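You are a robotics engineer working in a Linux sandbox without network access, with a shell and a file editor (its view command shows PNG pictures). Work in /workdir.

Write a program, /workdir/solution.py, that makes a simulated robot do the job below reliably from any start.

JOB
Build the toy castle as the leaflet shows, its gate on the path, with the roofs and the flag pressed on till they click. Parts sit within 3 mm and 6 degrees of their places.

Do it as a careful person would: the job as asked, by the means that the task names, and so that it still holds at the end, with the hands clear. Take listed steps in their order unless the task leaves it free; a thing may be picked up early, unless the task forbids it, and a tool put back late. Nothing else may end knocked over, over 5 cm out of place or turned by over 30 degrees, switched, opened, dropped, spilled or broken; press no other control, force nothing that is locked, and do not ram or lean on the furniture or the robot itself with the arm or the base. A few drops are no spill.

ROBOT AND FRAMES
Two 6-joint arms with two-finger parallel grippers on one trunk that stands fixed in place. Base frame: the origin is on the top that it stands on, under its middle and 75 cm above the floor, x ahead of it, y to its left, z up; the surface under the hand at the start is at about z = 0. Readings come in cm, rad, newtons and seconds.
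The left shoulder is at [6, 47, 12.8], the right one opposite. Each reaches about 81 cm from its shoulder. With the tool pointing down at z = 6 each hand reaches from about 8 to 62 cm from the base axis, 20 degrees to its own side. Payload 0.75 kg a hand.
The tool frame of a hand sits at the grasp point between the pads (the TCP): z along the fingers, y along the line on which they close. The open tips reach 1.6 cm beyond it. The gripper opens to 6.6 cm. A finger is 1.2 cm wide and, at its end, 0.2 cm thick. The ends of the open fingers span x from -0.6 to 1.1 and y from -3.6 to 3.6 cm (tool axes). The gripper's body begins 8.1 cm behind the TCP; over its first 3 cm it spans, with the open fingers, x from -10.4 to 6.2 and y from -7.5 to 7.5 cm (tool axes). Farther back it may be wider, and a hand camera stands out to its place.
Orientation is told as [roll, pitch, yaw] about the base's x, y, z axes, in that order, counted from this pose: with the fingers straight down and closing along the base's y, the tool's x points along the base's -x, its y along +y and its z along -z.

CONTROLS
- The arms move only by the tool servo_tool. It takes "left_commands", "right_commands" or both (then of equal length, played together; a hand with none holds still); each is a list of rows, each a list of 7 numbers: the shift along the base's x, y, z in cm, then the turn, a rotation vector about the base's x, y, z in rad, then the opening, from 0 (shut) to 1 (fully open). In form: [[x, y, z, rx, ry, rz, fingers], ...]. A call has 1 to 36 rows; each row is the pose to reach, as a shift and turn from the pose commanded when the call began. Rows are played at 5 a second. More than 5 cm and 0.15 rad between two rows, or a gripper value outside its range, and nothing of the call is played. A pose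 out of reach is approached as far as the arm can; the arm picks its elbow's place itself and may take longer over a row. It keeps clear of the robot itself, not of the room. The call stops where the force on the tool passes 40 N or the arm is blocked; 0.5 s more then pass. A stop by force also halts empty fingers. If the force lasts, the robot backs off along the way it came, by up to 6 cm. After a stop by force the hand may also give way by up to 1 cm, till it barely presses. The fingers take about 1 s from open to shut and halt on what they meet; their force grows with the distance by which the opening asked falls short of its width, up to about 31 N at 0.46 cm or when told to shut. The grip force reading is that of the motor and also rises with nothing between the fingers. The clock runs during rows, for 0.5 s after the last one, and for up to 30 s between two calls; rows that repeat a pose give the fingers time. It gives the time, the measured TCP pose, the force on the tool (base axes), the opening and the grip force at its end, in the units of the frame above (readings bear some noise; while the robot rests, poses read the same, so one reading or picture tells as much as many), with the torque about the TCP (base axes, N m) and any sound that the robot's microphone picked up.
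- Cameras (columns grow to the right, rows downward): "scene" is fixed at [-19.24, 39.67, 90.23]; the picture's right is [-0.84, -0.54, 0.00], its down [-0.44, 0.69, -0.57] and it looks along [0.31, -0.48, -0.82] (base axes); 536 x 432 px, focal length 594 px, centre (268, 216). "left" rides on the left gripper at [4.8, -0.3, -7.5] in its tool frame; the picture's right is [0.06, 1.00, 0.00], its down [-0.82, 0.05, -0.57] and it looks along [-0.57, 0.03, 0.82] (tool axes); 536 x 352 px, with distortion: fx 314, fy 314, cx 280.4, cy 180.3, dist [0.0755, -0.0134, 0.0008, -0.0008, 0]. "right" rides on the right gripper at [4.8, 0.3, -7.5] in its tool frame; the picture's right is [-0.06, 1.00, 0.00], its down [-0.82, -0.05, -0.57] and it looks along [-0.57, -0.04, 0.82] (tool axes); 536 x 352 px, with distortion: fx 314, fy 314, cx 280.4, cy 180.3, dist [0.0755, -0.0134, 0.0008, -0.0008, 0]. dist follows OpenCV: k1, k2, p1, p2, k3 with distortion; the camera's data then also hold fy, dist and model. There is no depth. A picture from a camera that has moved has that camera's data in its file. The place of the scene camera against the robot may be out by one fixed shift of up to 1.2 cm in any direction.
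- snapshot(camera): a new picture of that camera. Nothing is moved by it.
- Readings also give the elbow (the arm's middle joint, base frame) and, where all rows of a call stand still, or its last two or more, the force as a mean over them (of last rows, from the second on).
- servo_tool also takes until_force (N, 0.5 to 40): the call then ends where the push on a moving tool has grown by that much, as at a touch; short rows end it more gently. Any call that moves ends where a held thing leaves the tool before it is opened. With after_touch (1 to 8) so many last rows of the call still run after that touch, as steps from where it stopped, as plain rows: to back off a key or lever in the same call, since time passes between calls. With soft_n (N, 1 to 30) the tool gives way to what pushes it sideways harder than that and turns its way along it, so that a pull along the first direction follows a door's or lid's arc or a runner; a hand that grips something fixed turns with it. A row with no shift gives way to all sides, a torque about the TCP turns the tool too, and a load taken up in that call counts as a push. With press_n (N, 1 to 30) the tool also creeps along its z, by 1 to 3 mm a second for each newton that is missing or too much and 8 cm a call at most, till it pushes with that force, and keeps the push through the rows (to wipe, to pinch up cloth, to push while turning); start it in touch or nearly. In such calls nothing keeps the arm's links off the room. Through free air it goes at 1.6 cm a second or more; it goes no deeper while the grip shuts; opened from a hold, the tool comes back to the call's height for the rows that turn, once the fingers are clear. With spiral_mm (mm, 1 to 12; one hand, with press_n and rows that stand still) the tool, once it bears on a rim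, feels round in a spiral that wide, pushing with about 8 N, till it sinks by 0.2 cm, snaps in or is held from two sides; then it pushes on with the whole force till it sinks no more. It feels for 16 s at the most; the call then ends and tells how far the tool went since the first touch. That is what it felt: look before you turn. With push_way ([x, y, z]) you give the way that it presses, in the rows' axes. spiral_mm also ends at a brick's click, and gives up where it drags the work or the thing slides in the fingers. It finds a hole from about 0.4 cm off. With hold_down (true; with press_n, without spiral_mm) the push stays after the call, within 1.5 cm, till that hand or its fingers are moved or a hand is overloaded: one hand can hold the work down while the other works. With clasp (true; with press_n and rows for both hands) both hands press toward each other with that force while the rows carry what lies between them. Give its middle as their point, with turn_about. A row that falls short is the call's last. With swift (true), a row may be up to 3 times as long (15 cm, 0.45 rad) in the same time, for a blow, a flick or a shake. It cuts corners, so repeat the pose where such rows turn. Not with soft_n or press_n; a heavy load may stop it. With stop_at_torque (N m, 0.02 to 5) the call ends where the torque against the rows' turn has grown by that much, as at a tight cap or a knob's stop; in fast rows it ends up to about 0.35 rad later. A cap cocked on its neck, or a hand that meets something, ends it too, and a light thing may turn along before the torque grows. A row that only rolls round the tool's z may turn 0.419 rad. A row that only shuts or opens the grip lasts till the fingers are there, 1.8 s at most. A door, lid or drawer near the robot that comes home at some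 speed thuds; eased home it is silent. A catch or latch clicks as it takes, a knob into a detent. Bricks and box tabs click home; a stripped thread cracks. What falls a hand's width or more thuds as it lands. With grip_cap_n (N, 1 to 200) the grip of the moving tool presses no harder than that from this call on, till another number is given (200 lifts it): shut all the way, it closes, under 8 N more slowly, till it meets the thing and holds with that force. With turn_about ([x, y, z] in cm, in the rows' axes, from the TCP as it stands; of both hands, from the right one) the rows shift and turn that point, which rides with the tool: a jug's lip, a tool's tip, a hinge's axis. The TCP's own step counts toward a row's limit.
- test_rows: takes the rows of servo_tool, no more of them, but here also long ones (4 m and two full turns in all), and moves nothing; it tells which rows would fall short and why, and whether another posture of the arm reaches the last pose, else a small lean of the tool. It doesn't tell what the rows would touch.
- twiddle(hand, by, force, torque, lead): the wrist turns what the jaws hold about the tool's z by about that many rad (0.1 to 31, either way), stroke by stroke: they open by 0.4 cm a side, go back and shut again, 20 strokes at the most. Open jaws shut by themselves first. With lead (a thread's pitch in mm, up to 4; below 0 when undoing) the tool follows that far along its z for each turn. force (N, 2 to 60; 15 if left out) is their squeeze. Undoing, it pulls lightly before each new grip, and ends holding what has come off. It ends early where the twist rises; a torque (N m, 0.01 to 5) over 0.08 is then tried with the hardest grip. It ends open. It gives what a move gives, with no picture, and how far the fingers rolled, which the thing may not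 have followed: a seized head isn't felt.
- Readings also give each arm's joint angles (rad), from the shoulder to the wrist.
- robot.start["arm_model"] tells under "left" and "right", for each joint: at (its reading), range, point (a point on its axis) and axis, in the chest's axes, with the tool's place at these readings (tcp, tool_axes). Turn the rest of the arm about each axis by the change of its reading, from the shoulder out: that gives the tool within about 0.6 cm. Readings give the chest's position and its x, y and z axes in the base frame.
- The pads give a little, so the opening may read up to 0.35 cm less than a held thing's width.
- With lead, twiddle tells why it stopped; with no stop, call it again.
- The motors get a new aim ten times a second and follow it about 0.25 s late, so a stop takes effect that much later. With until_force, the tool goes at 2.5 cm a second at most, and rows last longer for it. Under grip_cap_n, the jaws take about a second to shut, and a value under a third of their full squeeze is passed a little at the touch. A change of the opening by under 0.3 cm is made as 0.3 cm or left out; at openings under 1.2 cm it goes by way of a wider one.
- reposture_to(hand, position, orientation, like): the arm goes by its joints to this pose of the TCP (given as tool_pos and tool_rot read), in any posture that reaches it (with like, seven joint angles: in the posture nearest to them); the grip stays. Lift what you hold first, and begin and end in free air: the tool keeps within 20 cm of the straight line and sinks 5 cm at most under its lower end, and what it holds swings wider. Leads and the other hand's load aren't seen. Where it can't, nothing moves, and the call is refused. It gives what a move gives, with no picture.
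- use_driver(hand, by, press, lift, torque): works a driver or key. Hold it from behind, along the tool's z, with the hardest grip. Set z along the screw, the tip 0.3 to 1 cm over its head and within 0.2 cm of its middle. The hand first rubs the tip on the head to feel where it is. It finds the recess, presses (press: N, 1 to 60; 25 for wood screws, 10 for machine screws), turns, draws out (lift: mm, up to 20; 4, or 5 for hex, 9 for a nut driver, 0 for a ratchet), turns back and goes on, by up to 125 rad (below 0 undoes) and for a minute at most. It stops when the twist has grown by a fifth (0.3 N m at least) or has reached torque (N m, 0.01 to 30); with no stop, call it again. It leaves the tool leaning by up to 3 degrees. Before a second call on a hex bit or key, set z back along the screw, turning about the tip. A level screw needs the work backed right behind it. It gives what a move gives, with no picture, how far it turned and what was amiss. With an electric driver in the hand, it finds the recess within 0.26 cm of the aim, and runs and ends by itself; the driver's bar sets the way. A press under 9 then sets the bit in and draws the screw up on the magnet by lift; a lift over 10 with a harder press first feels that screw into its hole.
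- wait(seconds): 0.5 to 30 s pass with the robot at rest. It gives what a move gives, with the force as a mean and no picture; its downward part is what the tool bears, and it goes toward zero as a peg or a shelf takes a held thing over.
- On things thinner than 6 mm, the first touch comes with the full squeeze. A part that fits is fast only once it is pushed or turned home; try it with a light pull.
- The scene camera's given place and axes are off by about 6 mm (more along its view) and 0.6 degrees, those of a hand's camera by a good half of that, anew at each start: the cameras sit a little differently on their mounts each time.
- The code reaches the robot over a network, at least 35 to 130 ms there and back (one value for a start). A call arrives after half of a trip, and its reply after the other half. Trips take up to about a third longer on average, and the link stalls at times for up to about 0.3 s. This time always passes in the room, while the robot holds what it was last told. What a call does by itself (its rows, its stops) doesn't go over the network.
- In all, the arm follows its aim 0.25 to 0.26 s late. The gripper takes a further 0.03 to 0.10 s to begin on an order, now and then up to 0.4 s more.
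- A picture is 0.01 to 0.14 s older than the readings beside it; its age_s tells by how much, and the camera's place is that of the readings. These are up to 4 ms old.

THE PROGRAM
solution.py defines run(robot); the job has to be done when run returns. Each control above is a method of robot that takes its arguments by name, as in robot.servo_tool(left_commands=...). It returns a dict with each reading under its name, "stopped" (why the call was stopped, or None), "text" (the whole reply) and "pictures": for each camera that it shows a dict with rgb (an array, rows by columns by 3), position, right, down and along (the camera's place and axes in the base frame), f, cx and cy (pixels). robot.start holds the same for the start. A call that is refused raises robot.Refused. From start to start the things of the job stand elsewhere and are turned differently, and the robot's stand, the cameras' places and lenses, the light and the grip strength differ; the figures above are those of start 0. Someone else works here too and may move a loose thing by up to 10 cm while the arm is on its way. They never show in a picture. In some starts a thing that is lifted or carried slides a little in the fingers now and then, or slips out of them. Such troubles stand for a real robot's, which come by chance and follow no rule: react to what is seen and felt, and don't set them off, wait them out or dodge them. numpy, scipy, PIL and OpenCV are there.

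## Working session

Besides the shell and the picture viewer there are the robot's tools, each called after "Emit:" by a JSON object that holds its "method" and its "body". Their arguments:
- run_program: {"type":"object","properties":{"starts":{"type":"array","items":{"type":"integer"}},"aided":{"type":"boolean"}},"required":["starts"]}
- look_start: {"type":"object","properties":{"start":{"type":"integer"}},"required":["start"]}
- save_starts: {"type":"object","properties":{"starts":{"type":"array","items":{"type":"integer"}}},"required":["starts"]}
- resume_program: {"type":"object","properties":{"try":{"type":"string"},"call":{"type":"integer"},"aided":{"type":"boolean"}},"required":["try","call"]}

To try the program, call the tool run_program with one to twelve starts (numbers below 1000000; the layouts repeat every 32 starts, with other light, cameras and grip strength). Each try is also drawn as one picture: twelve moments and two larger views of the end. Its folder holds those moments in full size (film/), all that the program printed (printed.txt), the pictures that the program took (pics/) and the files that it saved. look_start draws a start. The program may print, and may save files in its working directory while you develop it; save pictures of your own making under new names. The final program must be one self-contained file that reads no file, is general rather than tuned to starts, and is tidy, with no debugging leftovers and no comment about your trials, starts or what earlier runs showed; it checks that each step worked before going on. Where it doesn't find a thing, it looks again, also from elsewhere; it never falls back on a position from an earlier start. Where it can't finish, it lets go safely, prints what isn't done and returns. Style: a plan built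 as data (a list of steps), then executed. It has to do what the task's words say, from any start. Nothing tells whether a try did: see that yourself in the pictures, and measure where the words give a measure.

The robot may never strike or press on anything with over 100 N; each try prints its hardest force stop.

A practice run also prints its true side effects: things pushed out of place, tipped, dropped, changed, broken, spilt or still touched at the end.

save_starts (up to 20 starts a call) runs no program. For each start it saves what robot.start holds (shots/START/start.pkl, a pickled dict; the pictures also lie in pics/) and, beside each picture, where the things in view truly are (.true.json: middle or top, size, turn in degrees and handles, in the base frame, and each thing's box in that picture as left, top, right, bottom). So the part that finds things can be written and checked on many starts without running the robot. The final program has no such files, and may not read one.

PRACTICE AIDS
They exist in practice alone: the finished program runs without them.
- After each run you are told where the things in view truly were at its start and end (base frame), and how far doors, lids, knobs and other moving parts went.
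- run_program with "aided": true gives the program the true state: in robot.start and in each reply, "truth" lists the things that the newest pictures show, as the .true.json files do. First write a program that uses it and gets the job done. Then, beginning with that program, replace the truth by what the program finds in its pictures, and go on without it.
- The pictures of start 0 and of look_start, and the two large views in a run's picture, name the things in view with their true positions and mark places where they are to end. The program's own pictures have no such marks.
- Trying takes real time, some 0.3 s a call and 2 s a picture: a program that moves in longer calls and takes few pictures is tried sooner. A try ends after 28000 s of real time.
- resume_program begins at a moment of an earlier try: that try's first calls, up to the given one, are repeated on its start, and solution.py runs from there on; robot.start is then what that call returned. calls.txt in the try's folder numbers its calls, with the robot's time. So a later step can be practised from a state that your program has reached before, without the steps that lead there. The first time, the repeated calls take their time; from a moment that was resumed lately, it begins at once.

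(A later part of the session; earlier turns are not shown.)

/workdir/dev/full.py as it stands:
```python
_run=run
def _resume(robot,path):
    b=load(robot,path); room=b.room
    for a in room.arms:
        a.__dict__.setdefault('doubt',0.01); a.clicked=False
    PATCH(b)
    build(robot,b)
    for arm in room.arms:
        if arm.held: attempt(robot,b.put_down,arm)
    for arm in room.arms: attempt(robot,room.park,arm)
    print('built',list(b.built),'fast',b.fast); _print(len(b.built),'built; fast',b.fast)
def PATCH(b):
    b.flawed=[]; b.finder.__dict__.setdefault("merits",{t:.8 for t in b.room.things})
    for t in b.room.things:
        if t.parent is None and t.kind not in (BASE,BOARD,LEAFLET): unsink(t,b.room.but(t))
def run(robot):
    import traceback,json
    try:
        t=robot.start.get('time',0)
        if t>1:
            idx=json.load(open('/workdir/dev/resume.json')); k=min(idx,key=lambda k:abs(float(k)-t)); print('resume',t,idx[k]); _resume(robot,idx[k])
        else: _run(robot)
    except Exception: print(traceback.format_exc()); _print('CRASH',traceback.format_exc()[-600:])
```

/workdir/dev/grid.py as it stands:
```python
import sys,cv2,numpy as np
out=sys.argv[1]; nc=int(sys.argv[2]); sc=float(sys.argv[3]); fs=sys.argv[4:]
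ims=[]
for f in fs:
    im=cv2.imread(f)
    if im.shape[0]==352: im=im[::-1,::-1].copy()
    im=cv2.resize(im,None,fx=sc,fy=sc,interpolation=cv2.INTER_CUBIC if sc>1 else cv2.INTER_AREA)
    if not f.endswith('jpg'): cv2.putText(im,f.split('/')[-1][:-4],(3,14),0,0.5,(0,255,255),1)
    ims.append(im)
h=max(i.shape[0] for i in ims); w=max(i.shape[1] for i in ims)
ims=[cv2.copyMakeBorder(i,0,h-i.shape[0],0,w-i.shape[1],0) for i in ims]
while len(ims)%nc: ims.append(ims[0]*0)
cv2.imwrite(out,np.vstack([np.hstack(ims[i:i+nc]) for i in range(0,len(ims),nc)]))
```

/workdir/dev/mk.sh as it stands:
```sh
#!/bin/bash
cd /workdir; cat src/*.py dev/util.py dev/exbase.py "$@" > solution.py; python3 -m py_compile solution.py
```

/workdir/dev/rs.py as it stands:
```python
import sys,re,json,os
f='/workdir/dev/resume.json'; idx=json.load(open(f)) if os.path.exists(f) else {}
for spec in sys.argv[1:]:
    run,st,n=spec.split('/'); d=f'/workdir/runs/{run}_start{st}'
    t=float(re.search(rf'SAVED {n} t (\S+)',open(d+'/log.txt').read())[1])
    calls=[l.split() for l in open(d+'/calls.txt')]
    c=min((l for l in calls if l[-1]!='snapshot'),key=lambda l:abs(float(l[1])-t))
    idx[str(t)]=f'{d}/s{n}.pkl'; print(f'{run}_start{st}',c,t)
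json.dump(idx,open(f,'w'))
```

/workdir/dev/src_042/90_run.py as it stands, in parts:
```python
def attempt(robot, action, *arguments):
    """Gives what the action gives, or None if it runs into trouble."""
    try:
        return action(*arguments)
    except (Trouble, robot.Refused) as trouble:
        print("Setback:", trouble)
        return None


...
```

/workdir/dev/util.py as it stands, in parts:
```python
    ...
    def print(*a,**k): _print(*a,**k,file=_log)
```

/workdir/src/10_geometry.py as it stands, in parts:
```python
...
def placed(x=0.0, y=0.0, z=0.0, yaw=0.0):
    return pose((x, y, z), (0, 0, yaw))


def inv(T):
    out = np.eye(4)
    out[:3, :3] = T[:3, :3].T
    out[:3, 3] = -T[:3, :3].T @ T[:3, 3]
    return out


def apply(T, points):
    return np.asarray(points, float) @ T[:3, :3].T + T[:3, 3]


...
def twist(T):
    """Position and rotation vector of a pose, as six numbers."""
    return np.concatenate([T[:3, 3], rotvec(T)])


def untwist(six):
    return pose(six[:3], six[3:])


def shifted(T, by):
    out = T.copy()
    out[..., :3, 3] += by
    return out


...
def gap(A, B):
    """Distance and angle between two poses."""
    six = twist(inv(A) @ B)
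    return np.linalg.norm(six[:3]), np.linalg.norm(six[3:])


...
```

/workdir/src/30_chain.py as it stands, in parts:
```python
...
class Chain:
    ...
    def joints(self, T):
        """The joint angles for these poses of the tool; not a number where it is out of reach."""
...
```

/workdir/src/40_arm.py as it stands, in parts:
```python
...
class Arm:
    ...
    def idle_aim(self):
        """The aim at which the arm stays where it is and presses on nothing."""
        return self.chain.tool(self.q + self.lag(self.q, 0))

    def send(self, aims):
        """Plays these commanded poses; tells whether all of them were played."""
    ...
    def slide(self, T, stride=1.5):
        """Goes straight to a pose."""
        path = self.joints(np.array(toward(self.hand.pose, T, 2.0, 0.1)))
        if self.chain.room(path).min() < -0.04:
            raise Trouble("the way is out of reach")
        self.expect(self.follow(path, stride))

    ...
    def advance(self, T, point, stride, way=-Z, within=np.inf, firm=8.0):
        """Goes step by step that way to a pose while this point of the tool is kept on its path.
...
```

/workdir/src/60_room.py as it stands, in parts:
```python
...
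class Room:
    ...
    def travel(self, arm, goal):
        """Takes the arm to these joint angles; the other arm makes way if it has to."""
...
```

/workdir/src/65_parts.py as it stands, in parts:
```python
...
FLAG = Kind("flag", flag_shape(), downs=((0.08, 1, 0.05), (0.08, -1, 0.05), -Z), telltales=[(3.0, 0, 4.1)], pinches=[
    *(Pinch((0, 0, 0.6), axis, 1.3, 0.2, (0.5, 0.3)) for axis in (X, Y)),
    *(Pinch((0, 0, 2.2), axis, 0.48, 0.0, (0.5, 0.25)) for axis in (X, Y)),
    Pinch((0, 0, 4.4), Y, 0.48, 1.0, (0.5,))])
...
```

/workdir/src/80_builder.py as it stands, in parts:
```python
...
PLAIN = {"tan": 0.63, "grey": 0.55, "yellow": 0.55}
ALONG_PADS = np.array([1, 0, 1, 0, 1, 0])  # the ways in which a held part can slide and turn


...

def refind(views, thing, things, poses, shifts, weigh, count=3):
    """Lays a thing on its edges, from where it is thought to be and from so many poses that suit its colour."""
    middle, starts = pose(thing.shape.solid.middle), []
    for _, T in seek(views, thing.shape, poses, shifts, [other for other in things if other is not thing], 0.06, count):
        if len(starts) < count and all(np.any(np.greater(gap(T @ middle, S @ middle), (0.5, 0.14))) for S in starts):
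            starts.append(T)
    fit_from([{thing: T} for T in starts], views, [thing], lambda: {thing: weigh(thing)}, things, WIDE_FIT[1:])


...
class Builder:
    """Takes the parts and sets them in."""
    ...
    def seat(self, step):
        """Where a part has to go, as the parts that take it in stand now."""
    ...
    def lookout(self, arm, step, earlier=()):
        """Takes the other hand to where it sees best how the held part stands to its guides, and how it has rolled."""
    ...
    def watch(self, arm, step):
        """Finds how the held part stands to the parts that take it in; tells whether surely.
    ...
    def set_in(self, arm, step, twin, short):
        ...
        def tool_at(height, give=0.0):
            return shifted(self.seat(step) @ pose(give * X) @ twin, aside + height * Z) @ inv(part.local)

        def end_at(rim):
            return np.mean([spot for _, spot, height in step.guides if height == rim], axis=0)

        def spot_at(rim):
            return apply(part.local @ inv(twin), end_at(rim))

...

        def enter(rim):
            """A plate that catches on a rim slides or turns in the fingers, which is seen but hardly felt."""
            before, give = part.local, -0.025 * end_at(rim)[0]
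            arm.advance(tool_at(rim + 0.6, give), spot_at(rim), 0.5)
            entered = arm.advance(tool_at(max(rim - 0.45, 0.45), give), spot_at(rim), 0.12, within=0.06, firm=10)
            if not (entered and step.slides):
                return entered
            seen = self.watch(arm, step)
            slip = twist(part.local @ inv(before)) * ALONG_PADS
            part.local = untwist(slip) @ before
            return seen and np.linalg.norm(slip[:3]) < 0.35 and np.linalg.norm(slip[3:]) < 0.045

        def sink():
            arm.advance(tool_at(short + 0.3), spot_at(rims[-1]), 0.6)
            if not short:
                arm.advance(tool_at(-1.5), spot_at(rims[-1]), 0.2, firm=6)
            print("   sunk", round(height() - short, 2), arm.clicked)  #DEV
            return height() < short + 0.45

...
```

```bash
cd /workdir && cat > dev/rollprobe.py <<'E'
_TRACE,_PRESS=TRACE,PRESS
def _probe(a):
    o='left' if a.side=='right' else 'right'
    r=a.robot.snapshot(camera=o)
    tr=r.get('truth'); tr=tr.get('things',tr) if isinstance(tr,dict) else tr
    f=[t for t in tr or [] if 'flag' in t['name']]; b=[t for t in tr or [] if 'tall' in t['name']]
    print('          TRUE',f and (f[0]['centre'],f[0]['yaw'],f[0]['tilt']),b and b[0]['yaw'])
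def TRACE(a,T,point,behind):
    _TRACE(a,T,point,behind)
    if a.held and a.held.kind is FLAG: _probe(a)
def PRESS(a,T,point):
    _PRESS(a,T,point); _probe(a)
E
python3 dev/rs.py 043/255/10 043/258/10; dev/mk.sh dev/full.py dev/rollprobe.py
```

```text
043_start255 ['799', '1109.7', 's', 'servo_tool'] 1109.7
043_start258 ['742', '960.6', 's', 'servo_tool'] 960.6
```

Emit:
{"method": "resume_program", "body": {"try": "043_start255", "call": 799, "aided": true}}

```text
start 255: the program ran to its end; ended at 1250 s after 113 calls; force stops 0; side effects: none; picture: runs/044_start255/film.png
truly, at the start (base frame, cm): castle base middle [20.3, -0.8, 0.7], turned -119.0 degrees; short tower middle [12.6, 21.0, 3.9], turned 71.0 degrees; short tower middle [36.4, 40.8, 3.9], turned 71.0 degrees; tall tower middle [38.2, 22.8, 5.2], turned 161.0 degrees; castle wall middle [19.1, -26.2, 3.6], turned -87.0 degrees; castle wall middle [24.0, -25.9, 3.6], turned -87.0 degrees; gate wall middle [39.7, -36.3, 2.9], turned 173.0 degrees; portcullis middle [28.5, -36.0, 4.6], turned -87.0 degrees; tower roof middle [25.1, 19.0, 2.5], turned -89.0 degrees; tower roof middle [24.6, 27.5, 2.5], turned 38.0 degrees; tower roof middle [20.3, 37.4, 2.5], turned 115.0 degrees; toy flag middle [11.4, -30.8, 0.4], turned 161.0 degrees; leaflet middle [54.2, -5.1, 13.3], turned -82.0 degrees; slotted board middle [24.3, -29.8, 1.2], turned -87.0 degrees
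truly, at the end (base frame, cm): castle base middle [20.5, -1.3, 0.7], turned -119.0 degrees; short tower middle [18.7, 7.1, 4.4], turned -89.0 degrees; short tower middle [12.4, -4.3, 4.4], turned 31.0 degrees; tall tower middle [25.4, -4.1, 5.7], turned 151.0 degrees; castle wall middle [22.1, 1.5, 4.0], turned 121.0 degrees; castle wall middle [19.0, -4.1, 4.0], turned -179.0 degrees; gate wall middle [15.6, 1.4, 4.2], turned 61.0 degrees; portcullis middle [15.6, 1.3, 5.0], turned -119.0 degrees; tower roof middle [18.7, 7.1, 10.2], turned 151.0 degrees; tower roof middle [12.4, -4.3, 10.2], turned 31.0 degrees; tower roof middle [25.4, -4.1, 12.8], turned -149.0 degrees; toy flag middle [24.4, -3.5, 17.2], turned 152.0 degrees; slotted board middle [24.1, -29.8, 1.2], turned -87.0 degrees
12 built; fast ['left roof', 'right roof', 'red roof', 'flag']
```

```bash
cd /workdir && awk '/put /{p=1} p' runs/044_start255/log.txt | cut -c1-120 | head -60
```

```text
  put 1.6 0.0
   [4] t1200 watch [0.92 0.81 0.84] [ 0.04 -0.26 -0.21 -2.93  0.24  5.31]
        0.6  -1.1 z   6.3 b 3.4 P  3.4/ 3.4 [-9.  2. -4.]
          TRUE ([24.4, -3.6, 19.1], 151.0, 1) 150.0
       -0.4  -0.0 z   1.9 b 3.7 P  4.2/ 4.2 [-10.   2.  -5.]
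          TRUE ([24.3, -3.5, 18.6], 151.0, 1) 150.0
        0.1   0.1 z  -0.4 b 4.8 P  3.0/ 4.2 [-9.  0. -1.]
          TRUE ([24.4, -3.5, 18.4], 151.0, 1) 150.0
       -0.2   0.8 z   6.2 b 0.0 P  2.9/ 4.2 [-5.  1. -2.]
          TRUE ([24.3, -3.5, 18.2], 151.0, 1) 150.0
        0.0   0.8 z   5.8 b 0.0 P  2.6/ 4.2 [-5.  1. -1.]
          TRUE ([24.4, -3.5, 18.1], 151.0, 1) 150.0
        0.5   0.7 z   4.2 b 0.0 P  3.2/ 4.2 [-3.  2.  1.]
          TRUE ([24.4, -3.5, 18.0], 152.0, 1) 150.0
        0.3   0.6 z   3.4 b 0.0 P  1.6/ 4.2 [-1.  2.  0.]
          TRUE ([24.4, -3.5, 17.9], 152.0, 1) 150.0
        0.7  -0.1 z   2.2 b 0.0 P  2.6/ 4.2 [-2.  2.  2.]
          TRUE ([24.4, -3.6, 17.8], 152.0, 1) 150.0
        0.6  -0.2 z   2.1 b 0.1 P  1.2/ 4.2 [-1.  2.  2.]
          TRUE ([24.4, -3.6, 17.8], 152.0, 1) 150.0
        0.7  -0.6 z   1.9 b 0.2 P  3.3/ 4.2 [-3.  0.  2.]
          TRUE ([24.4, -3.6, 17.8], 152.0, 1) 150.0
        0.3   0.2 z   0.4 b 0.0 P  2.9/ 4.2 [-1.  1.  0.]
          TRUE ([24.4, -3.6, 17.6], 152.0, 1) 150.0
       -0.5  -0.1 z   0.3 b 0.0 P  2.5/ 4.2 [-0.  0.  1.]
          TRUE ([24.3, -3.6, 17.5], 152.0, 1) 150.0
       -0.5  -0.4 z  18.2 b 1.8 P  3.4/ 4.2 [-3. -1. -0.]
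          TRUE ([24.3, -3.6, 17.4], 152.0, 1) 150.0
       -0.7  -0.3 z  17.3 b 3.4 P  3.1/ 4.2 [-5. -3. -3.]
          TRUE ([24.3, -3.6, 17.4], 152.0, 1) 150.0
       -1.1  -1.0 z  17.1 b 6.0 P  5.1/ 4.2 [-9.  1. -3.]
          TRUE ([24.2, -3.6, 17.3], 152.0, 1) 150.0
       -0.3  -0.9 z  17.0 b 9.2 P  7.2/ 4.2 [-14.   0.  -5.]
          TRUE ([24.3, -3.6, 17.3], 152.0, 1) 150.0
   reply left 1220.4 {'heard': 'snap'}
       -0.3  -0.8 z  15.8 b11.2 P  8.6/ 4.2 [-15.   1.  -6.]
          TRUE ([24.3, -3.6, 17.2], 152.0, 0) 150.0
   sunk 0.08 True
SAVED 1 t 1224.9 cpu 11 things 14
   [7] t1245 seated tall tower 0.77 0.05 [-0.04  0.12  0.03  1.15 -0.03 -0.16]
   [7] t1245 seated left tower 0.67 0.11 [ 0.09  0.04  0.09 -0.09 -0.94  0.13]
   [7] t1245 seated right tower 0.58 0.15 [-0.04 -0.05  0.15 -0.66  0.55 -0.12]
   [7] t1245 seated left wall 0.86 0.07 [-0.02 -0.07 -0.02 -0.05  0.21  0.17]
   [7] t1245 seated right wall 0.84 0.08 [ 0.07 -0.    0.05 -0.54 -0.04 -0.33]
   [7] t1245 seated gate 0.91 0.06 [ 0.01  0.08  0.01  0.5  -0.67 -0.41]
   [7] t1245 seated portcullis 0.59 0.11 [-0.04  0.13 -0.01  0.34 -0.01  0.57]
   [7] t1245 seated left roof 0.76 0.09 [-0.01  0.06  0.01 -0.43 -0.92  0.04]
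   [7] t1245 seated right roof 0.76 0.11 [ 0.02  0.02  0.1  -0.19  0.55 -0.7 ]
   [7] t1245 seated red roof 0.76 0.1 [-0.06 -0.02  0.03  1.13 -0.09 -0.15]
   [7] t1245 seated flag 0.84 0.16 [-0.05 -0.13  0.05  0.93 -0.11  1.19]
built ['base', 'tall tower', 'left tower', 'right tower', 'left wall', 'right wall', 'gate', 'portcullis', 'left roof', 
```

```bash
cd /workdir && rm -f view/a.png; python3 dev/grid.py view/a.png 3 1 runs/043_start255/im10[345].jpg runs/043_start258/im09[234].jpg runs/044_start255/im00[456].jpg
```

```text
(no output)
```

View /workdir/view/a.png

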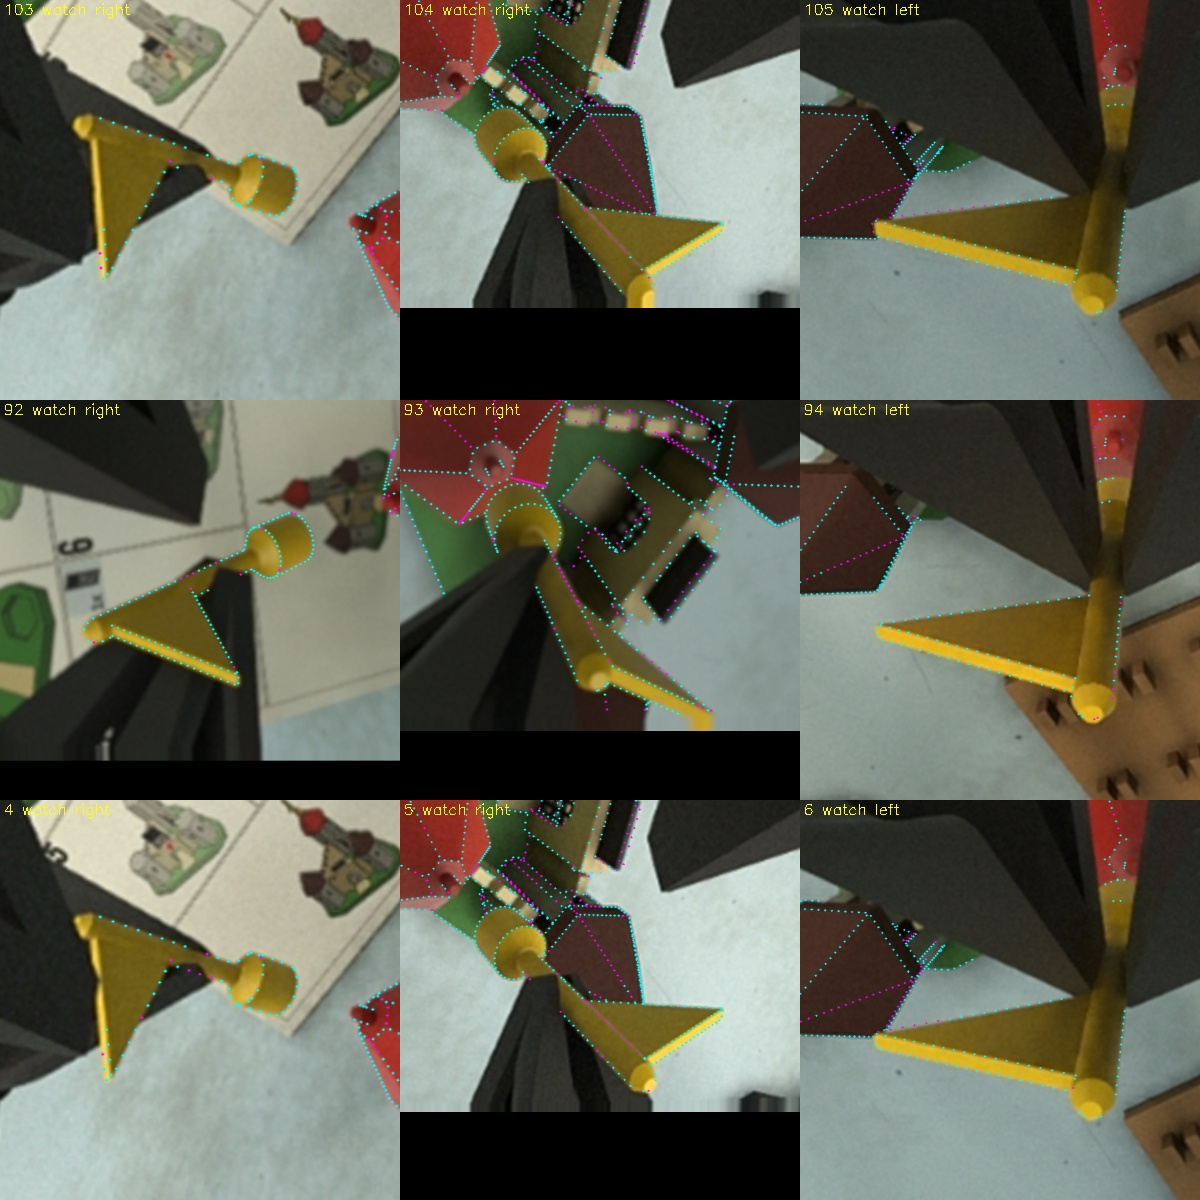

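```bash
cd /workdir && awk '/\[103\]/{p=1} p' runs/043_start255/log.txt | head -24 | cut -c1-110; echo; awk '/===== flag/{p=1} p' runs/041_start226/log.txt | awk '/watch/{p=1} p' | grep -v seated | tail -32 | cut -c1-110
```

```text
   [103] t1199 watch [0.91 0.82 0.84] [ 0.03 -0.15 -0.28 -1.29 -0.17  1.95]
       -1.2   1.1 z   2.8 b 0.1 P  4.3/ 4.3 [-0.  9. -4.]
       -1.2   0.9 z   0.3 b 0.0 P  3.0/ 4.3 [ 3. 12. -4.]
       -0.7   0.8 z   6.5 b 0.0 P  1.8/ 4.3 [ 6. 14. -3.]
       -0.1   0.2 z   4.8 b 0.0 P -0.3/ 4.3 [ 8. 16. -3.]
        0.6   0.2 z   4.1 b 0.5 P  1.3/ 4.3 [ 7. 14. -3.]
        0.7   0.2 z   4.1 b 0.7 P  1.6/ 4.3 [ 7. 15. -3.]
        1.1  -0.4 z   4.2 b 1.1 P  2.7/ 4.3 [ 4. 13. -2.]
        0.5   0.3 z   2.7 b 0.0 P  2.9/ 4.3 [ 7. 15. -2.]
        0.5   0.2 z   1.5 b 0.0 P  2.0/ 4.3 [ 6. 14. -1.]
       -0.1   0.0 z   0.9 b 0.6 P  2.0/ 4.3 [ 6. 14. -1.]
       -0.1  -0.2 z   0.9 b 2.0 P  3.3/ 4.3 [ 4. 13. -2.]
       -0.4  -0.1 z   0.0 b 2.8 P  3.3/ 4.3 [ 2. 11. -4.]
       -0.1  -0.1 z   0.7 b 0.4 P  2.2/ 4.3 [ 2. 10. -4.]
        0.1   0.1 z  -0.3 b 0.8 P  2.7/ 4.3 [ 1.  5. -6.]
       -0.2  -0.3 z  17.0 b 1.3 P  4.8/ 4.8 [-2.  4. -7.]
       -0.8  -0.8 z  16.5 b 3.2 P  3.5/ 4.8 [-6.  6. -7.]
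   reply left 1217.5 {'heard': 'snap'}
        0.3  -1.6 z  15.6 b 5.1 P  7.4/ 7.4 [-11.   8.   2.]
   sunk 0.06 True
SAVED 11 t 1221.6 cpu 145 things 14
   [106] t1242 seated tall tower 0.82 0.05 [-0.04  0.1   0.02  1.1  -0.06 -0.1 ]
   [106] t1242 seated left tower 0.68 0.11 [ 0.09  0.05  0.1  -0.07 -0.95  0.36]
   [106] t1242 seated right tower 0.64 0.13 [-0.03 -0.04  0.13 -0.55  0.48 -0.17]

   [96] t1035 watch [0.93 0.81 0.82] [ 0.05  0.25 -0.06  1.63  0.39  8.12]
  put 4.0 0.0
   [99] t1046 watch [0.94 0.8  0.74] [ 0.02 -0.03 -0.09  0.07 -0.24 -0.08]
       -0.8   0.2 z   1.5 b 0.0 P  4.3/ 4.3 [ 2.  2. 10.]
       -0.6   0.3 z  -0.8 b 0.0 P  4.2/ 4.3 [ 1.  4. 11.]
       -0.5   0.2 z   7.5 b 0.0 P  3.9/ 4.3 [ 1.  4. 11.]
       -0.1   0.1 z   7.6 b 1.3 P  4.0/ 4.3 [ 3.  2. 12.]
        0.8   0.1 z   6.2 b 1.5 P  3.7/ 4.3 [ 4.  2. 12.]
        1.1  -0.1 z   6.1 b 1.7 P  4.2/ 4.3 [ 5.  2. 12.]
        0.8  -0.7 z   5.2 b 0.9 P  3.1/ 4.3 [4. 3. 9.]
        0.5  -0.2 z   5.3 b 1.3 P  3.5/ 4.3 [ 5.  2. 10.]
       -0.0  -0.2 z   4.7 b 2.2 P  4.4/ 4.3 [5. 1. 9.]
       -0.1   0.3 z   3.7 b 2.9 P  4.0/ 4.3 [5. 0. 9.]
       -0.6   0.3 z   1.3 b 2.4 P  4.4/ 4.4 [ 5.  1. 10.]
       -0.7   0.3 z   0.8 b 2.2 P  3.4/ 4.4 [ 5.  2. 10.]
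       -1.3   0.4 z  -0.4 b 1.2 P  3.9/ 4.4 [ 2.  2. 13.]
       -0.7   0.4 z  -2.2 b 0.0 P  3.1/ 4.4 [ 1.  5. 13.]
        0.8  -0.5 z  17.8 b 2.4 P  3.3/ 4.4 [2. 5. 6.]
        1.7  -0.8 z  17.1 b 4.3 P  5.1/ 5.1 [3. 2. 3.]
        0.1   0.4 z  14.9 b 5.3 P  5.4/ 5.4 [9. 2. 3.]
       -0.2   1.1 z  14.5 b 8.0 P  7.5/ 5.4 [16.  1.  5.]
       -0.0   0.8 z  14.3 b10.8 P  6.6/ 5.4 [15. -3.  5.]
   reply right 1064.5 {'heard': 'snap'}
        0.4   1.0 z  13.6 b13.2 P  7.4/ 7.4 [13. -5. -3.]
   sunk -0.14 True
SAVED 11 t 1068.1 cpu 104 things 14
The castle is built.
```

Emit:
{"method": "resume_program", "body": {"try": "043_start258", "call": 742, "aided": true}}

```text
start 258: the program ran to its end; ended at 1125 s after 137 calls; force stops 0; side effects: none; picture: runs/045_start258/film.png
truly, at the start (base frame, cm): castle base middle [30.1, -7.9, 0.7], turned -105.0 degrees; short tower middle [47.5, 17.3, 3.9], turned -1.0 degrees; short tower middle [39.6, 26.7, 3.9], turned -3.0 degrees; tall tower middle [54.8, 28.6, 5.2], turned -173.0 degrees; castle wall middle [28.4, -33.2, 3.6], turned -74.0 degrees; castle wall middle [33.2, -31.8, 3.6], turned -74.0 degrees; gate wall middle [15.1, -18.8, 2.9], turned 168.0 degrees; portcullis middle [39.8, -40.7, 4.6], turned -74.0 degrees; tower roof middle [21.2, 9.7, 2.5], turned -164.0 degrees; tower roof middle [29.1, 24.9, 2.5], turned -106.0 degrees; tower roof middle [28.7, 37.1, 2.5], turned 103.0 degrees; toy flag middle [15.7, -28.4, 0.4], turned -127.0 degrees; leaflet middle [56.4, -13.5, 13.3], turned -88.0 degrees; slotted board middle [34.3, -35.5, 1.2], turned -74.0 degrees
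truly, at the end (base frame, cm): castle base middle [29.9, -7.9, 0.7], turned -104.0 degrees; short tower middle [26.0, -0.3, 4.4], turned -74.0 degrees; short tower middle [22.9, -12.9, 4.4], turned 47.0 degrees; tall tower middle [35.4, -9.2, 5.7], turned 167.0 degrees; castle wall middle [30.7, -4.8, 4.0], turned 137.0 degrees; castle wall middle [29.2, -11.0, 4.0], turned 16.0 degrees; gate wall middle [24.4, -6.5, 4.2], turned 77.0 degrees; portcullis middle [24.4, -6.5, 5.0], turned -104.0 degrees; tower roof middle [26.0, -0.3, 10.2], turned 106.0 degrees; tower roof middle [22.9, -12.9, 10.2], turned -73.0 degrees; tower roof middle [35.4, -9.2, 12.8], turned -74.0 degrees; toy flag middle [34.3, -9.0, 17.2], turned 167.0 degrees; slotted board middle [33.7, -35.7, 1.2], turned -74.0 degrees
12 built; fast ['left roof', 'right roof', 'red roof', 'flag']
```

```bash
cd /workdir && cat > dev/pr.sh <<'E'
#!/bin/bash
awk '/  put /{p=1} p' $1/log.txt | grep -vE "seated (tall|left|right|gate|port|red)|SAVED|^built" | awk '/TRUE/{sub(/^ +TRUE/,""); printf " %s",$0; next} {printf "\n%s",$0}' | sed 's/  */ /g' | cut -c1-130
E
chmod +x dev/pr.sh; dev/pr.sh runs/045_start258
```

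```text
 put 1.7 0.0
 [4] t1062 watch [0.72 0.76 0.84] [-0.03 -0.1 -0.1 -3.41 0.18 6.41]
 put 2.1 0.0
 [7] t1072 watch [0.7 0.75 0.84] [ 0.06 -0.05 -0.05 -0.01 -0.25 0.77]
 1.7 1.0 z 2.7 b 0.2 P 3.3/ 3.3 [ 2. -5. 3.] ([34.5, -8.8, 18.8], 166.0, 0) 166.0
 0.9 0.3 z 1.2 b 0.4 P 3.4/ 3.4 [ 3. -6. 5.] ([34.4, -8.9, 18.6], 166.0, 0) 166.0
 -0.9 0.1 z -3.3 b 0.0 P 3.2/ 3.4 [ 6. -2. 4.] ([34.2, -8.9, 18.2], 166.0, 0) 166.0
 -1.1 -0.1 z 4.8 b 0.0 P 2.6/ 3.4 [ 6. -1. 4.] ([34.2, -8.9, 18.1], 166.0, 0) 166.0
 -1.3 -0.1 z 4.7 b 0.1 P 0.7/ 3.4 [ 6. -1. 3.] ([34.2, -9.0, 18.1], 166.0, 0) 166.0
 -0.8 -0.8 z 3.9 b 0.0 P -1.3/ 3.4 [ 6. -1. 3.] ([34.3, -9.0, 18.0], 166.0, 0) 166.0
 -0.6 -0.9 z 3.9 b 1.2 P 2.9/ 3.4 [ 6. -2. 3.] ([34.3, -9.0, 18.0], 166.0, 0) 166.0
 1.0 -0.2 z 3.9 b 1.5 P 1.4/ 3.4 [ 4. -3. 4.] ([34.4, -9.0, 18.0], 166.0, 0) 166.0
 0.1 0.1 z 1.9 b 0.0 P 3.4/ 3.4 [ 6. -2. 1.] ([34.3, -8.9, 17.8], 166.0, 0) 166.0
 -0.0 0.2 z 1.6 b 0.9 P 2.3/ 3.4 [ 6. -2. 0.] ([34.3, -8.9, 17.8], 166.0, 0) 166.0
 0.0 0.7 z 0.5 b 1.2 P 2.9/ 3.4 [ 6. -2. -1.] ([34.3, -8.9, 17.7], 166.0, 0) 166.0
 0.1 0.7 z 0.3 b 1.3 P 1.7/ 3.4 [ 6. -1. -1.] ([34.3, -8.9, 17.7], 166.0, 0) 166.0
 -0.1 0.5 z -0.3 b 0.9 P 0.3/ 3.4 [ 7. -1. -1.] ([34.3, -8.9, 17.6], 166.0, 0) 166.0
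 0.3 0.2 z 0.4 b 0.4 P 1.5/ 3.4 [ 7. -1. 0.] ([34.3, -8.9, 17.6], 166.0, 0) 166.0
 1.0 -0.5 z 18.8 b 2.4 P 3.6/ 3.4 [ 3. -5. 1.] ([34.4, -9.0, 17.6], 166.0, 0) 166.0
 -0.2 -0.9 z 16.0 b 2.2 P 5.5/ 5.5 [-2. 3. 3.] ([34.3, -9.0, 17.3], 166.0, 1) 166.0
 reply left 1092.3 {'heard': 'snap'}
 -0.0 -1.2 z 15.1 b 3.9 P 8.0/ 8.0 [-7. 6. 3.] ([34.3, -9.0, 17.2], 166.0, 1) 166.0
 sunk 0.01 True
 [10] t1121 seated flag 0.93 0.18 [ 0.07 0.08 0.14 -0.08 0.26 -0.21]
```

```bash
cd /workdir && cat > dev/rollprobe2.py <<'E'
def _yaw(a):
    r=a.robot.snapshot(camera=a.side)
    tr=r.get('truth'); tr=tr.get('things',tr) if isinstance(tr,dict) else tr
    f=[t for t in tr or [] if 'flag' in t['name']]
    return f and (f[0]['yaw'],f[0]['tilt'],f[0]['centre'][2])
_set_in=Builder.set_in
def TRACE(*a): pass
def set_in(self,arm,step,twin,short):
    room,part=self.room,arm.held
    T=lambda h,aside=(0,0,0): shifted(self.seat(step)@twin,np.array(aside)+h*Z)@inv(part.local)
    room.travel(arm,arm.joints(T(3.3))); self.lookout(arm,step); self.watch(arm,step)
    for k,aside in enumerate([(0,0,0),(.1,0,0),(-.1,0,0),(0,.1,0),(0,-.1,0),(.07,.07,0),(-.07,-.07,0)]):
        spot=apply(part.local,(0,0,0))
        arm.slide(T(1.9,aside)); out=[_yaw(arm)]
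        for h in (1.3,.75,.45,.3):
            ok=arm.advance(T(h,aside),spot,.5 if h>1 else .12,within=np.inf if h>1 else .06,firm=10); out.append(_yaw(arm))
            if arm.clicked: break
        if arm.clicked: print('PROBE',aside,out,'clicked'); break
        arm.send([arm.idle_aim()]); arm.slide(shifted(arm.hand.pose,2.2*Z)); out.append(_yaw(arm))
        print('PROBE',aside,out)
        self.watch(arm,step)
    raise RuntimeError('end')
Builder.set_in=set_in
E
dev/mk.sh dev/full.py dev/rollprobe2.py
```

```text
(no output)
```

Emit:
{"method": "resume_program", "body": {"try": "043_start255", "call": 799, "aided": true}}

```text
start 255: the program ran to its end; ended at 1408 s after 295 calls; force stops 0; side effects: keep flag is still touched; picture: runs/046_start255/film.png
truly, at the start (base frame, cm): castle base middle [20.3, -0.8, 0.7], turned -119.0 degrees; short tower middle [12.6, 21.0, 3.9], turned 71.0 degrees; short tower middle [36.4, 40.8, 3.9], turned 71.0 degrees; tall tower middle [38.2, 22.8, 5.2], turned 161.0 degrees; castle wall middle [19.1, -26.2, 3.6], turned -87.0 degrees; castle wall middle [24.0, -25.9, 3.6], turned -87.0 degrees; gate wall middle [39.7, -36.3, 2.9], turned 173.0 degrees; portcullis middle [28.5, -36.0, 4.6], turned -87.0 degrees; tower roof middle [25.1, 19.0, 2.5], turned -89.0 degrees; tower roof middle [24.6, 27.5, 2.5], turned 38.0 degrees; tower roof middle [20.3, 37.4, 2.5], turned 115.0 degrees; toy flag middle [11.4, -30.8, 0.4], turned 161.0 degrees; leaflet middle [54.2, -5.1, 13.3], turned -82.0 degrees; slotted board middle [24.3, -29.8, 1.2], turned -87.0 degrees
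truly, at the end (base frame, cm): castle base middle [20.5, -1.3, 0.7], turned -119.0 degrees; short tower middle [18.7, 7.1, 4.4], turned -89.0 degrees; short tower middle [12.4, -4.3, 4.4], turned 31.0 degrees; tall tower middle [25.4, -4.0, 5.7], turned 151.0 degrees; castle wall middle [22.1, 1.5, 4.0], turned 121.0 degrees; castle wall middle [18.9, -4.1, 4.0], turned -179.0 degrees; gate wall middle [15.6, 1.4, 4.2], turned 61.0 degrees; portcullis middle [15.6, 1.3, 5.0], turned -119.0 degrees; tower roof middle [18.7, 7.1, 10.2], turned 151.0 degrees; tower roof middle [12.4, -4.3, 10.2], turned 31.0 degrees; tower roof middle [25.4, -4.0, 12.8], turned -149.0 degrees; toy flag middle [24.4, -3.5, 20.2], turned 151.0 degrees; slotted board middle [24.1, -29.8, 1.2], turned -87.0 degrees; leaflet middle [54.2, -5.1, 13.3], turned -82.0 degrees
CRASH                    ~~~~~~~^^^^^^^^^^^^^^
  File "solution.py", line 2875, in _resume
    build(robot,b)
    ~~~~~^^^^^^^^^
  File "solution.py", line 2761, in build
    finished = attempt(robot, builder.go_on)
  File "solution.py", line 2750, in attempt
    return action(*arguments)
  File "solution.py", line 2724, in go_on
    self.bring(*self.take(steps))
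    ~~~~~~~~~~^^^^^^^^^^^^^^^^^^^
  File "solution.py", line 2709, in bring
    if self.set_in(arm, step, *way):
       ~~~~~~~~~~~^^^^^^^^^^^^^^^^^
  File "solution.py", line 2913, in set_in
    raise RuntimeError('end')
RuntimeError: end
```

```bash
cd /workdir && grep -E "PROBE|watch" runs/046_start255/log.txt | cut -c1-200
```

```text
   [4] t1208 watch [0.92 0.82 0.84] [ 0.01 -0.22 -0.17 -3.17  0.08  1.5 ]
PROBE (0, 0, 0) [(151.0, 1, 19.0), (151.0, 1, 18.4), (151.0, 1, 17.5), (151.0, 1, 17.5), (151.0, 1, 17.5), (151.0, 1, 19.7)]
   [7] t1230 watch [0.93 0.81 0.84] [ 0.04  0.02 -0.18  0.08 -0.14  0.74]
PROBE (0.1, 0, 0) [(151.0, 1, 19.3), (150.0, 1, 18.6), (154.0, 1, 18.0), (155.0, 2, 17.9), (155.0, 2, 17.9), (155.0, 1, 20.1)]
   [10] t1269 watch [0.89 0.8  0.88] [-0.13  0.03  0.06 -0.27  0.12  4.66]
PROBE (-0.1, 0, 0) [(150.0, 1, 19.3), (150.0, 1, 18.5), (150.0, 1, 18.0), (150.0, 1, 17.6), (150.0, 1, 17.5), (150.0, 1, 20.0)]
   [13] t1296 watch [0.87 0.82 0.84] [ 0.13 -0.05 -0.03 -0.62 -0.3  -0.6 ]
PROBE (0, 0.1, 0) [(151.0, 1, 19.2), (151.0, 1, 18.5), (151.0, 2, 18.0), (151.0, 2, 17.5), (151.0, 2, 17.5), (151.0, 2, 19.9)]
   [16] t1329 watch [0.92 0.8  0.88] [-0.08  0.06  0.01  0.08  0.14  0.2 ]
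PROBE (0, -0.1, 0) [(151.0, 0, 19.4), (151.0, 0, 18.4), (151.0, 0, 18.1), (151.0, 0, 17.5), (151.0, 0, 17.4), (151.0, 1, 20.0)]
   [19] t1354 watch [0.93 0.78 0.86] [ 0.05 -0.02  0.04 -0.24 -0.01 -0.  ]
PROBE (0.07, 0.07, 0) [(151.0, 0, 19.2), (151.0, 1, 18.5), (151.0, 1, 17.4), (151.0, 1, 17.4), (151.0, 1, 17.4), (151.0, 0, 19.9)]
   [22] t1378 watch [0.91 0.79 0.83] [ 0.03  0.04 -0.14  0.24 -0.34  0.1 ]
PROBE (-0.07, -0.07, 0) [(151.0, 1, 19.5), (151.0, 0, 18.6), (151.0, 0, 18.2), (151.0, 0, 17.8), (151.0, 1, 17.4), (151.0, 1, 19.9)]
   [25] t1408 watch [0.75 0.78 0.82] [-0.03 -0.04  0.19  0.05  0.21 -0.08]
```

```bash
cd /workdir && python3 - <<'E'
p='src/80_builder.py'; s=open(p).read()
old=s[s.index('        def enter(rim):'):s.index('        def sink():')]
new='''        def enter(rim):
            """A plate or a pole that catches on a rim turns in the fingers, which is seen but hardly felt."""
            before, give = part.local, -0.025 * end_at(rim)[0]
            arm.advance(tool_at(rim + 0.6, give), spot_at(rim), 0.5)
            entered = arm.advance(tool_at(max(rim - 0.45, 0.45), give), spot_at(rim), 0.12, within=0.06, firm=10)
            if not entered or arm.clicked or not (step.slides or part.kind.rolls):
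                return entered
            seen = self.watch(arm, step)
            part.local = slipped(part, before)
            return seen and np.all(np.less(gap(inv(before), inv(part.local)), (0.35, 0.045)))

'''
s=s.replace(old,new)
s=s.replace('''ALONG_PADS = np.array([1, 0, 1, 0, 1, 0])  # the ways in which a held part can slide and turn
''','')
s=s.replace('''def refind(views''','''def slipped(part, before):
    """So much of the change in a held part's pose as can come of rolling, or of sliding and turning on the pads."""
    before = before @ placed(yaw=part.kind.rolls * twist(inv(before) @ part.local)[5])
    return untwist(twist(part.local @ inv(before)) * (1, 0, 1, 0, 1, 0)) @ before


def refind(views''')
open(p,'w').write(s)
E
dev/mk.sh dev/full.py; awk '/===== portcullis/{p=1} /===== .* roof/{p=0} p' runs/043_start259/log.txt | grep -E "watch|blocked|gripped|spot|sunk|seated|Setback|put|=====|SAVED|stand" | cut -c1-140 | head -40;  awk '/===== gate/{p=1} /===== portc/{p=0} p' runs/043_start253/log.txt | grep -E "watch|blocked|gripped|spot|sunk|seated|Setback|put|=====|SAVED|stand|handover" | cut -c1-140 | head -40
```

```text
===== portcullis pick right 1.9 [ -0.25   0.     7.6  180.     0.     0.  ]
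   [57] t668 spot 0.73 0.78 [-0.27  0.1   0.09  0.41 -0.09  0.35]
   [58] t671 spot 0.83 0.82 [ 0.1  -0.03 -0.01  0.03 -0.41 -0.02]
   gripped 0.22 0.3 [-0.01  0.1   0.   -0.02 -0.43 -0.53] 30.7
  put 1.9 0.0
   [59] t703 watch [0.67 0.83 0.92] [-0.06 -0.11  0.12  0.04  0.2   1.98]
   blocked at 5.94
   [62] t725 watch [0.61 0.84 0.91] [ 0.21 -0.06 -0.13 -0.36 -0.69 -0.67]
   blocked at 5.79
   [65] t753 watch [0.72 0.84 0.89] [ 0.41 -0.09 -0.23 -0.64 -1.45 -1.64]
   blocked at 5.47
   [68] t779 watch [0.75 0.85 0.88] [-0.48  0.02  0.26  0.44  1.63  1.11]
   blocked at 5.85
   [71] t801 watch [0.74 0.84 0.89] [ 0.15  0.01 -0.17 -0.19 -0.56  0.01]
   blocked at 5.63
   [74] t831 watch [0.74 0.86 0.85] [ 0.06  0.01  0.18  0.36 -0.33  0.43]
   blocked at 5.84
   [77] t858 watch [0.72 0.85 0.86] [ 0.12  0.09  0.12  0.18 -0.28 -1.31]
   [80] t882 watch [0.69 0.84 0.87] [-0.07 -0.13 -0.14 -0.55  0.33 -0.21]
   sunk -0.02 False
   [83] t900 seated portcullis 0.61 0.18 [-0.08  0.15  0.03 -0.18 -0.05  0.28]
SAVED 7 t 899.8 cpu 110 things 14
===== gate pick right 0.2 [ -0.25   0.     5.6  180.     0.     0.  ]
   [47] t622 spot 0.87 0.85 [ 0.05 -0.1  -0.07 -0.03  0.13 -0.4 ]
   [48] t625 spot 0.87 0.84 [ 0.01 -0.09 -0.08 -0.81 -0.1   0.23]
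   gripped 1.52 1.6 [ 0.01  0.   -0.04  0.26  0.03 -0.15] 32.9
  put 0.2 0.0
   [49] t652 watch [0.86 0.82 0.85] [-0.11 -0.05  0.27 -0.4  -0.25 -0.38]
   [52] t670 watch [0.9  0.79 0.84] [ 0.54  0.1  -0.04 -0.11 -3.43  0.14]
   blocked at 6.44
   [55] t683 watch [0.84 0.76 0.81] [ 0.21  0.01  0.03  0.13 -0.51 -0.32]
   [58] t705 watch [0.93 0.76 0.76] [ 0.88  0.08 -0.01  0.52 -5.58 -1.03]
   blocked at 6.35
   [61] t714 watch [0.82 0.82 0.87] [ 0.16  0.09  0.05  0.45 -0.08  0.75]
  put 0.8 0.0
   [64] t728 watch [0.9  0.82 0.87] [-0.04  0.04 -0.    0.1   0.31 -0.18]
   [67] t750 watch [0.86 0.82 0.89] [-1.47 -0.01  0.15 -0.17  7.72  0.21]
   blocked at 6.66
   [70] t760 watch [0.85 0.81 0.84] [ 0.06 -0.01 -0.03  0.33  0.12  0.86]
  put 0.2 0.0
   [73] t774 watch [0.89 0.81 0.84] [ 0.04  0.01  0.08 -0.28 -0.3   0.16]
   blocked at 7.03
   [76] t797 watch [0.87 0.83 0.84] [-0.29  0.04 -0.05  0.03  1.07  0.17]
   blocked at 6.98
   [79] t821 watch [0.82 0.83 0.85] [-0.03 -0.15  0.08 -0.26  0.22 -0.31]
   [82] t845 watch [0.86 0.76 0.79] [-0.4  -0.1   0.06 -0.52  3.43 -0.23]
   blocked at 6.4
   [85] t856 watch [0.79 0.81 0.83] [-0.1  -0.08 -0.06 -0.24 -0.05  0.4 ]
   [88] t879 watch [0.88 0.81 0.84] [ 0.02  0.1  -0.01  0.   -0.06 -0.25]
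   sunk 0.03 False
   [91] t907 seated gate 0.89 0.18 [-0.09 -0.12  0.05  0.67  0.27  0.01]
SAVED 6 t 906.6 cpu 128 things 14
```

Emit:
{"method": "resume_program", "body": {"try": "043_start255", "call": 799}}

```text
start 255: the program ran to its end; ended at 1281 s after 122 calls; force stops 0; side effects: none; picture: runs/047_start255/film.png
truly, at the start (base frame, cm): castle base middle [20.3, -0.8, 0.7], turned -119.0 degrees; short tower middle [12.6, 21.0, 3.9], turned 71.0 degrees; short tower middle [36.4, 40.8, 3.9], turned 71.0 degrees; tall tower middle [38.2, 22.8, 5.2], turned 161.0 degrees; castle wall middle [19.1, -26.2, 3.6], turned -87.0 degrees; castle wall middle [24.0, -25.9, 3.6], turned -87.0 degrees; gate wall middle [39.7, -36.3, 2.9], turned 173.0 degrees; portcullis middle [28.5, -36.0, 4.6], turned -87.0 degrees; tower roof middle [25.1, 19.0, 2.5], turned -89.0 degrees; tower roof middle [24.6, 27.5, 2.5], turned 38.0 degrees; tower roof middle [20.3, 37.4, 2.5], turned 115.0 degrees; toy flag middle [11.4, -30.8, 0.4], turned 161.0 degrees; leaflet middle [54.2, -5.1, 13.3], turned -82.0 degrees; slotted board middle [24.3, -29.8, 1.2], turned -87.0 degrees
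truly, at the end (base frame, cm): castle base middle [20.5, -1.3, 0.7], turned -119.0 degrees; short tower middle [18.7, 7.1, 4.4], turned -89.0 degrees; short tower middle [12.4, -4.3, 4.4], turned 31.0 degrees; tall tower middle [25.4, -4.0, 5.7], turned 150.0 degrees; castle wall middle [22.1, 1.5, 4.0], turned 121.0 degrees; castle wall middle [19.0, -4.1, 4.0], turned -179.0 degrees; gate wall middle [15.6, 1.4, 4.2], turned 61.0 degrees; portcullis middle [15.6, 1.3, 5.0], turned -119.0 degrees; tower roof middle [18.7, 7.1, 10.2], turned 151.0 degrees; tower roof middle [12.4, -4.3, 10.2], turned 31.0 degrees; tower roof middle [25.4, -4.0, 12.8], turned -150.0 degrees; toy flag middle [24.4, -3.5, 17.2], turned 151.0 degrees; slotted board middle [24.1, -29.8, 1.2], turned -87.0 degrees
12 built; fast ['left roof', 'right roof', 'red roof', 'flag']
```

```bash
cd /workdir && grep -E "watch|blocked|sunk|seated flag|reply|Setback" runs/047_start255/log.txt | cut -c1-200
```

```text
   [4] t1218 watch [0.94 0.81 0.84] [ 0.02 -0.02 -0.24 -0.75 -0.02  0.27]
   [7] t1240 watch [0.95 0.81 0.85] [-0.    0.01  0.   -0.03  0.16  0.02]
   reply left 1246.8 {'heard': 'snap'}
   sunk 0.07 True
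   [10] t1274 seated flag 0.87 0.13 [-0.01 -0.06  0.09  0.59  0.16 -0.31]
```

```bash
cd /workdir && python3 - <<'E'
p='src/90_run.py'; s=open(p).read()
s=s.replace('''    """Gives what the action gives, or None if it runs into trouble."""''','''    """Gives what the action gives, or None if it runs into trouble or a reckoning has no solution."""''')
s=s.replace('except (Trouble, robot.Refused) as trouble','except (Trouble, robot.Refused, ValueError) as trouble')
open(p,'w').write(s)
E
python3 dev/release.py && grep -nE "print\(|open\(|pickle|truth|SHOW|NOTE|KEEP|TRACE|PRESS\(|six\(" solution.py | cut -c1-140; grep -nE "#" solution.py | grep -v "# --" | cut -c1-140; cp solution.py dev/release_048.py
```

```text
never used run
never used run
2763 lines; over 120: 0 over 130: 0
1922:            print("Looking from elsewhere:", trouble)
2732:        print("Setback:", trouble)
2763:    print("Not done: " + ", ".join(missing) if missing else "The castle is built.")
275:# Each part has its origin in the middle of its foot and z up, as it stands in the castle.
277:SPAN = 13.0  # from tower to tower
756:# A tint is told against the table's, as log(red / green) and log(blue / green). It runs from one
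757:# such pair to another with some spread, and between two logs of brightness. Shade deepens a tint.
```

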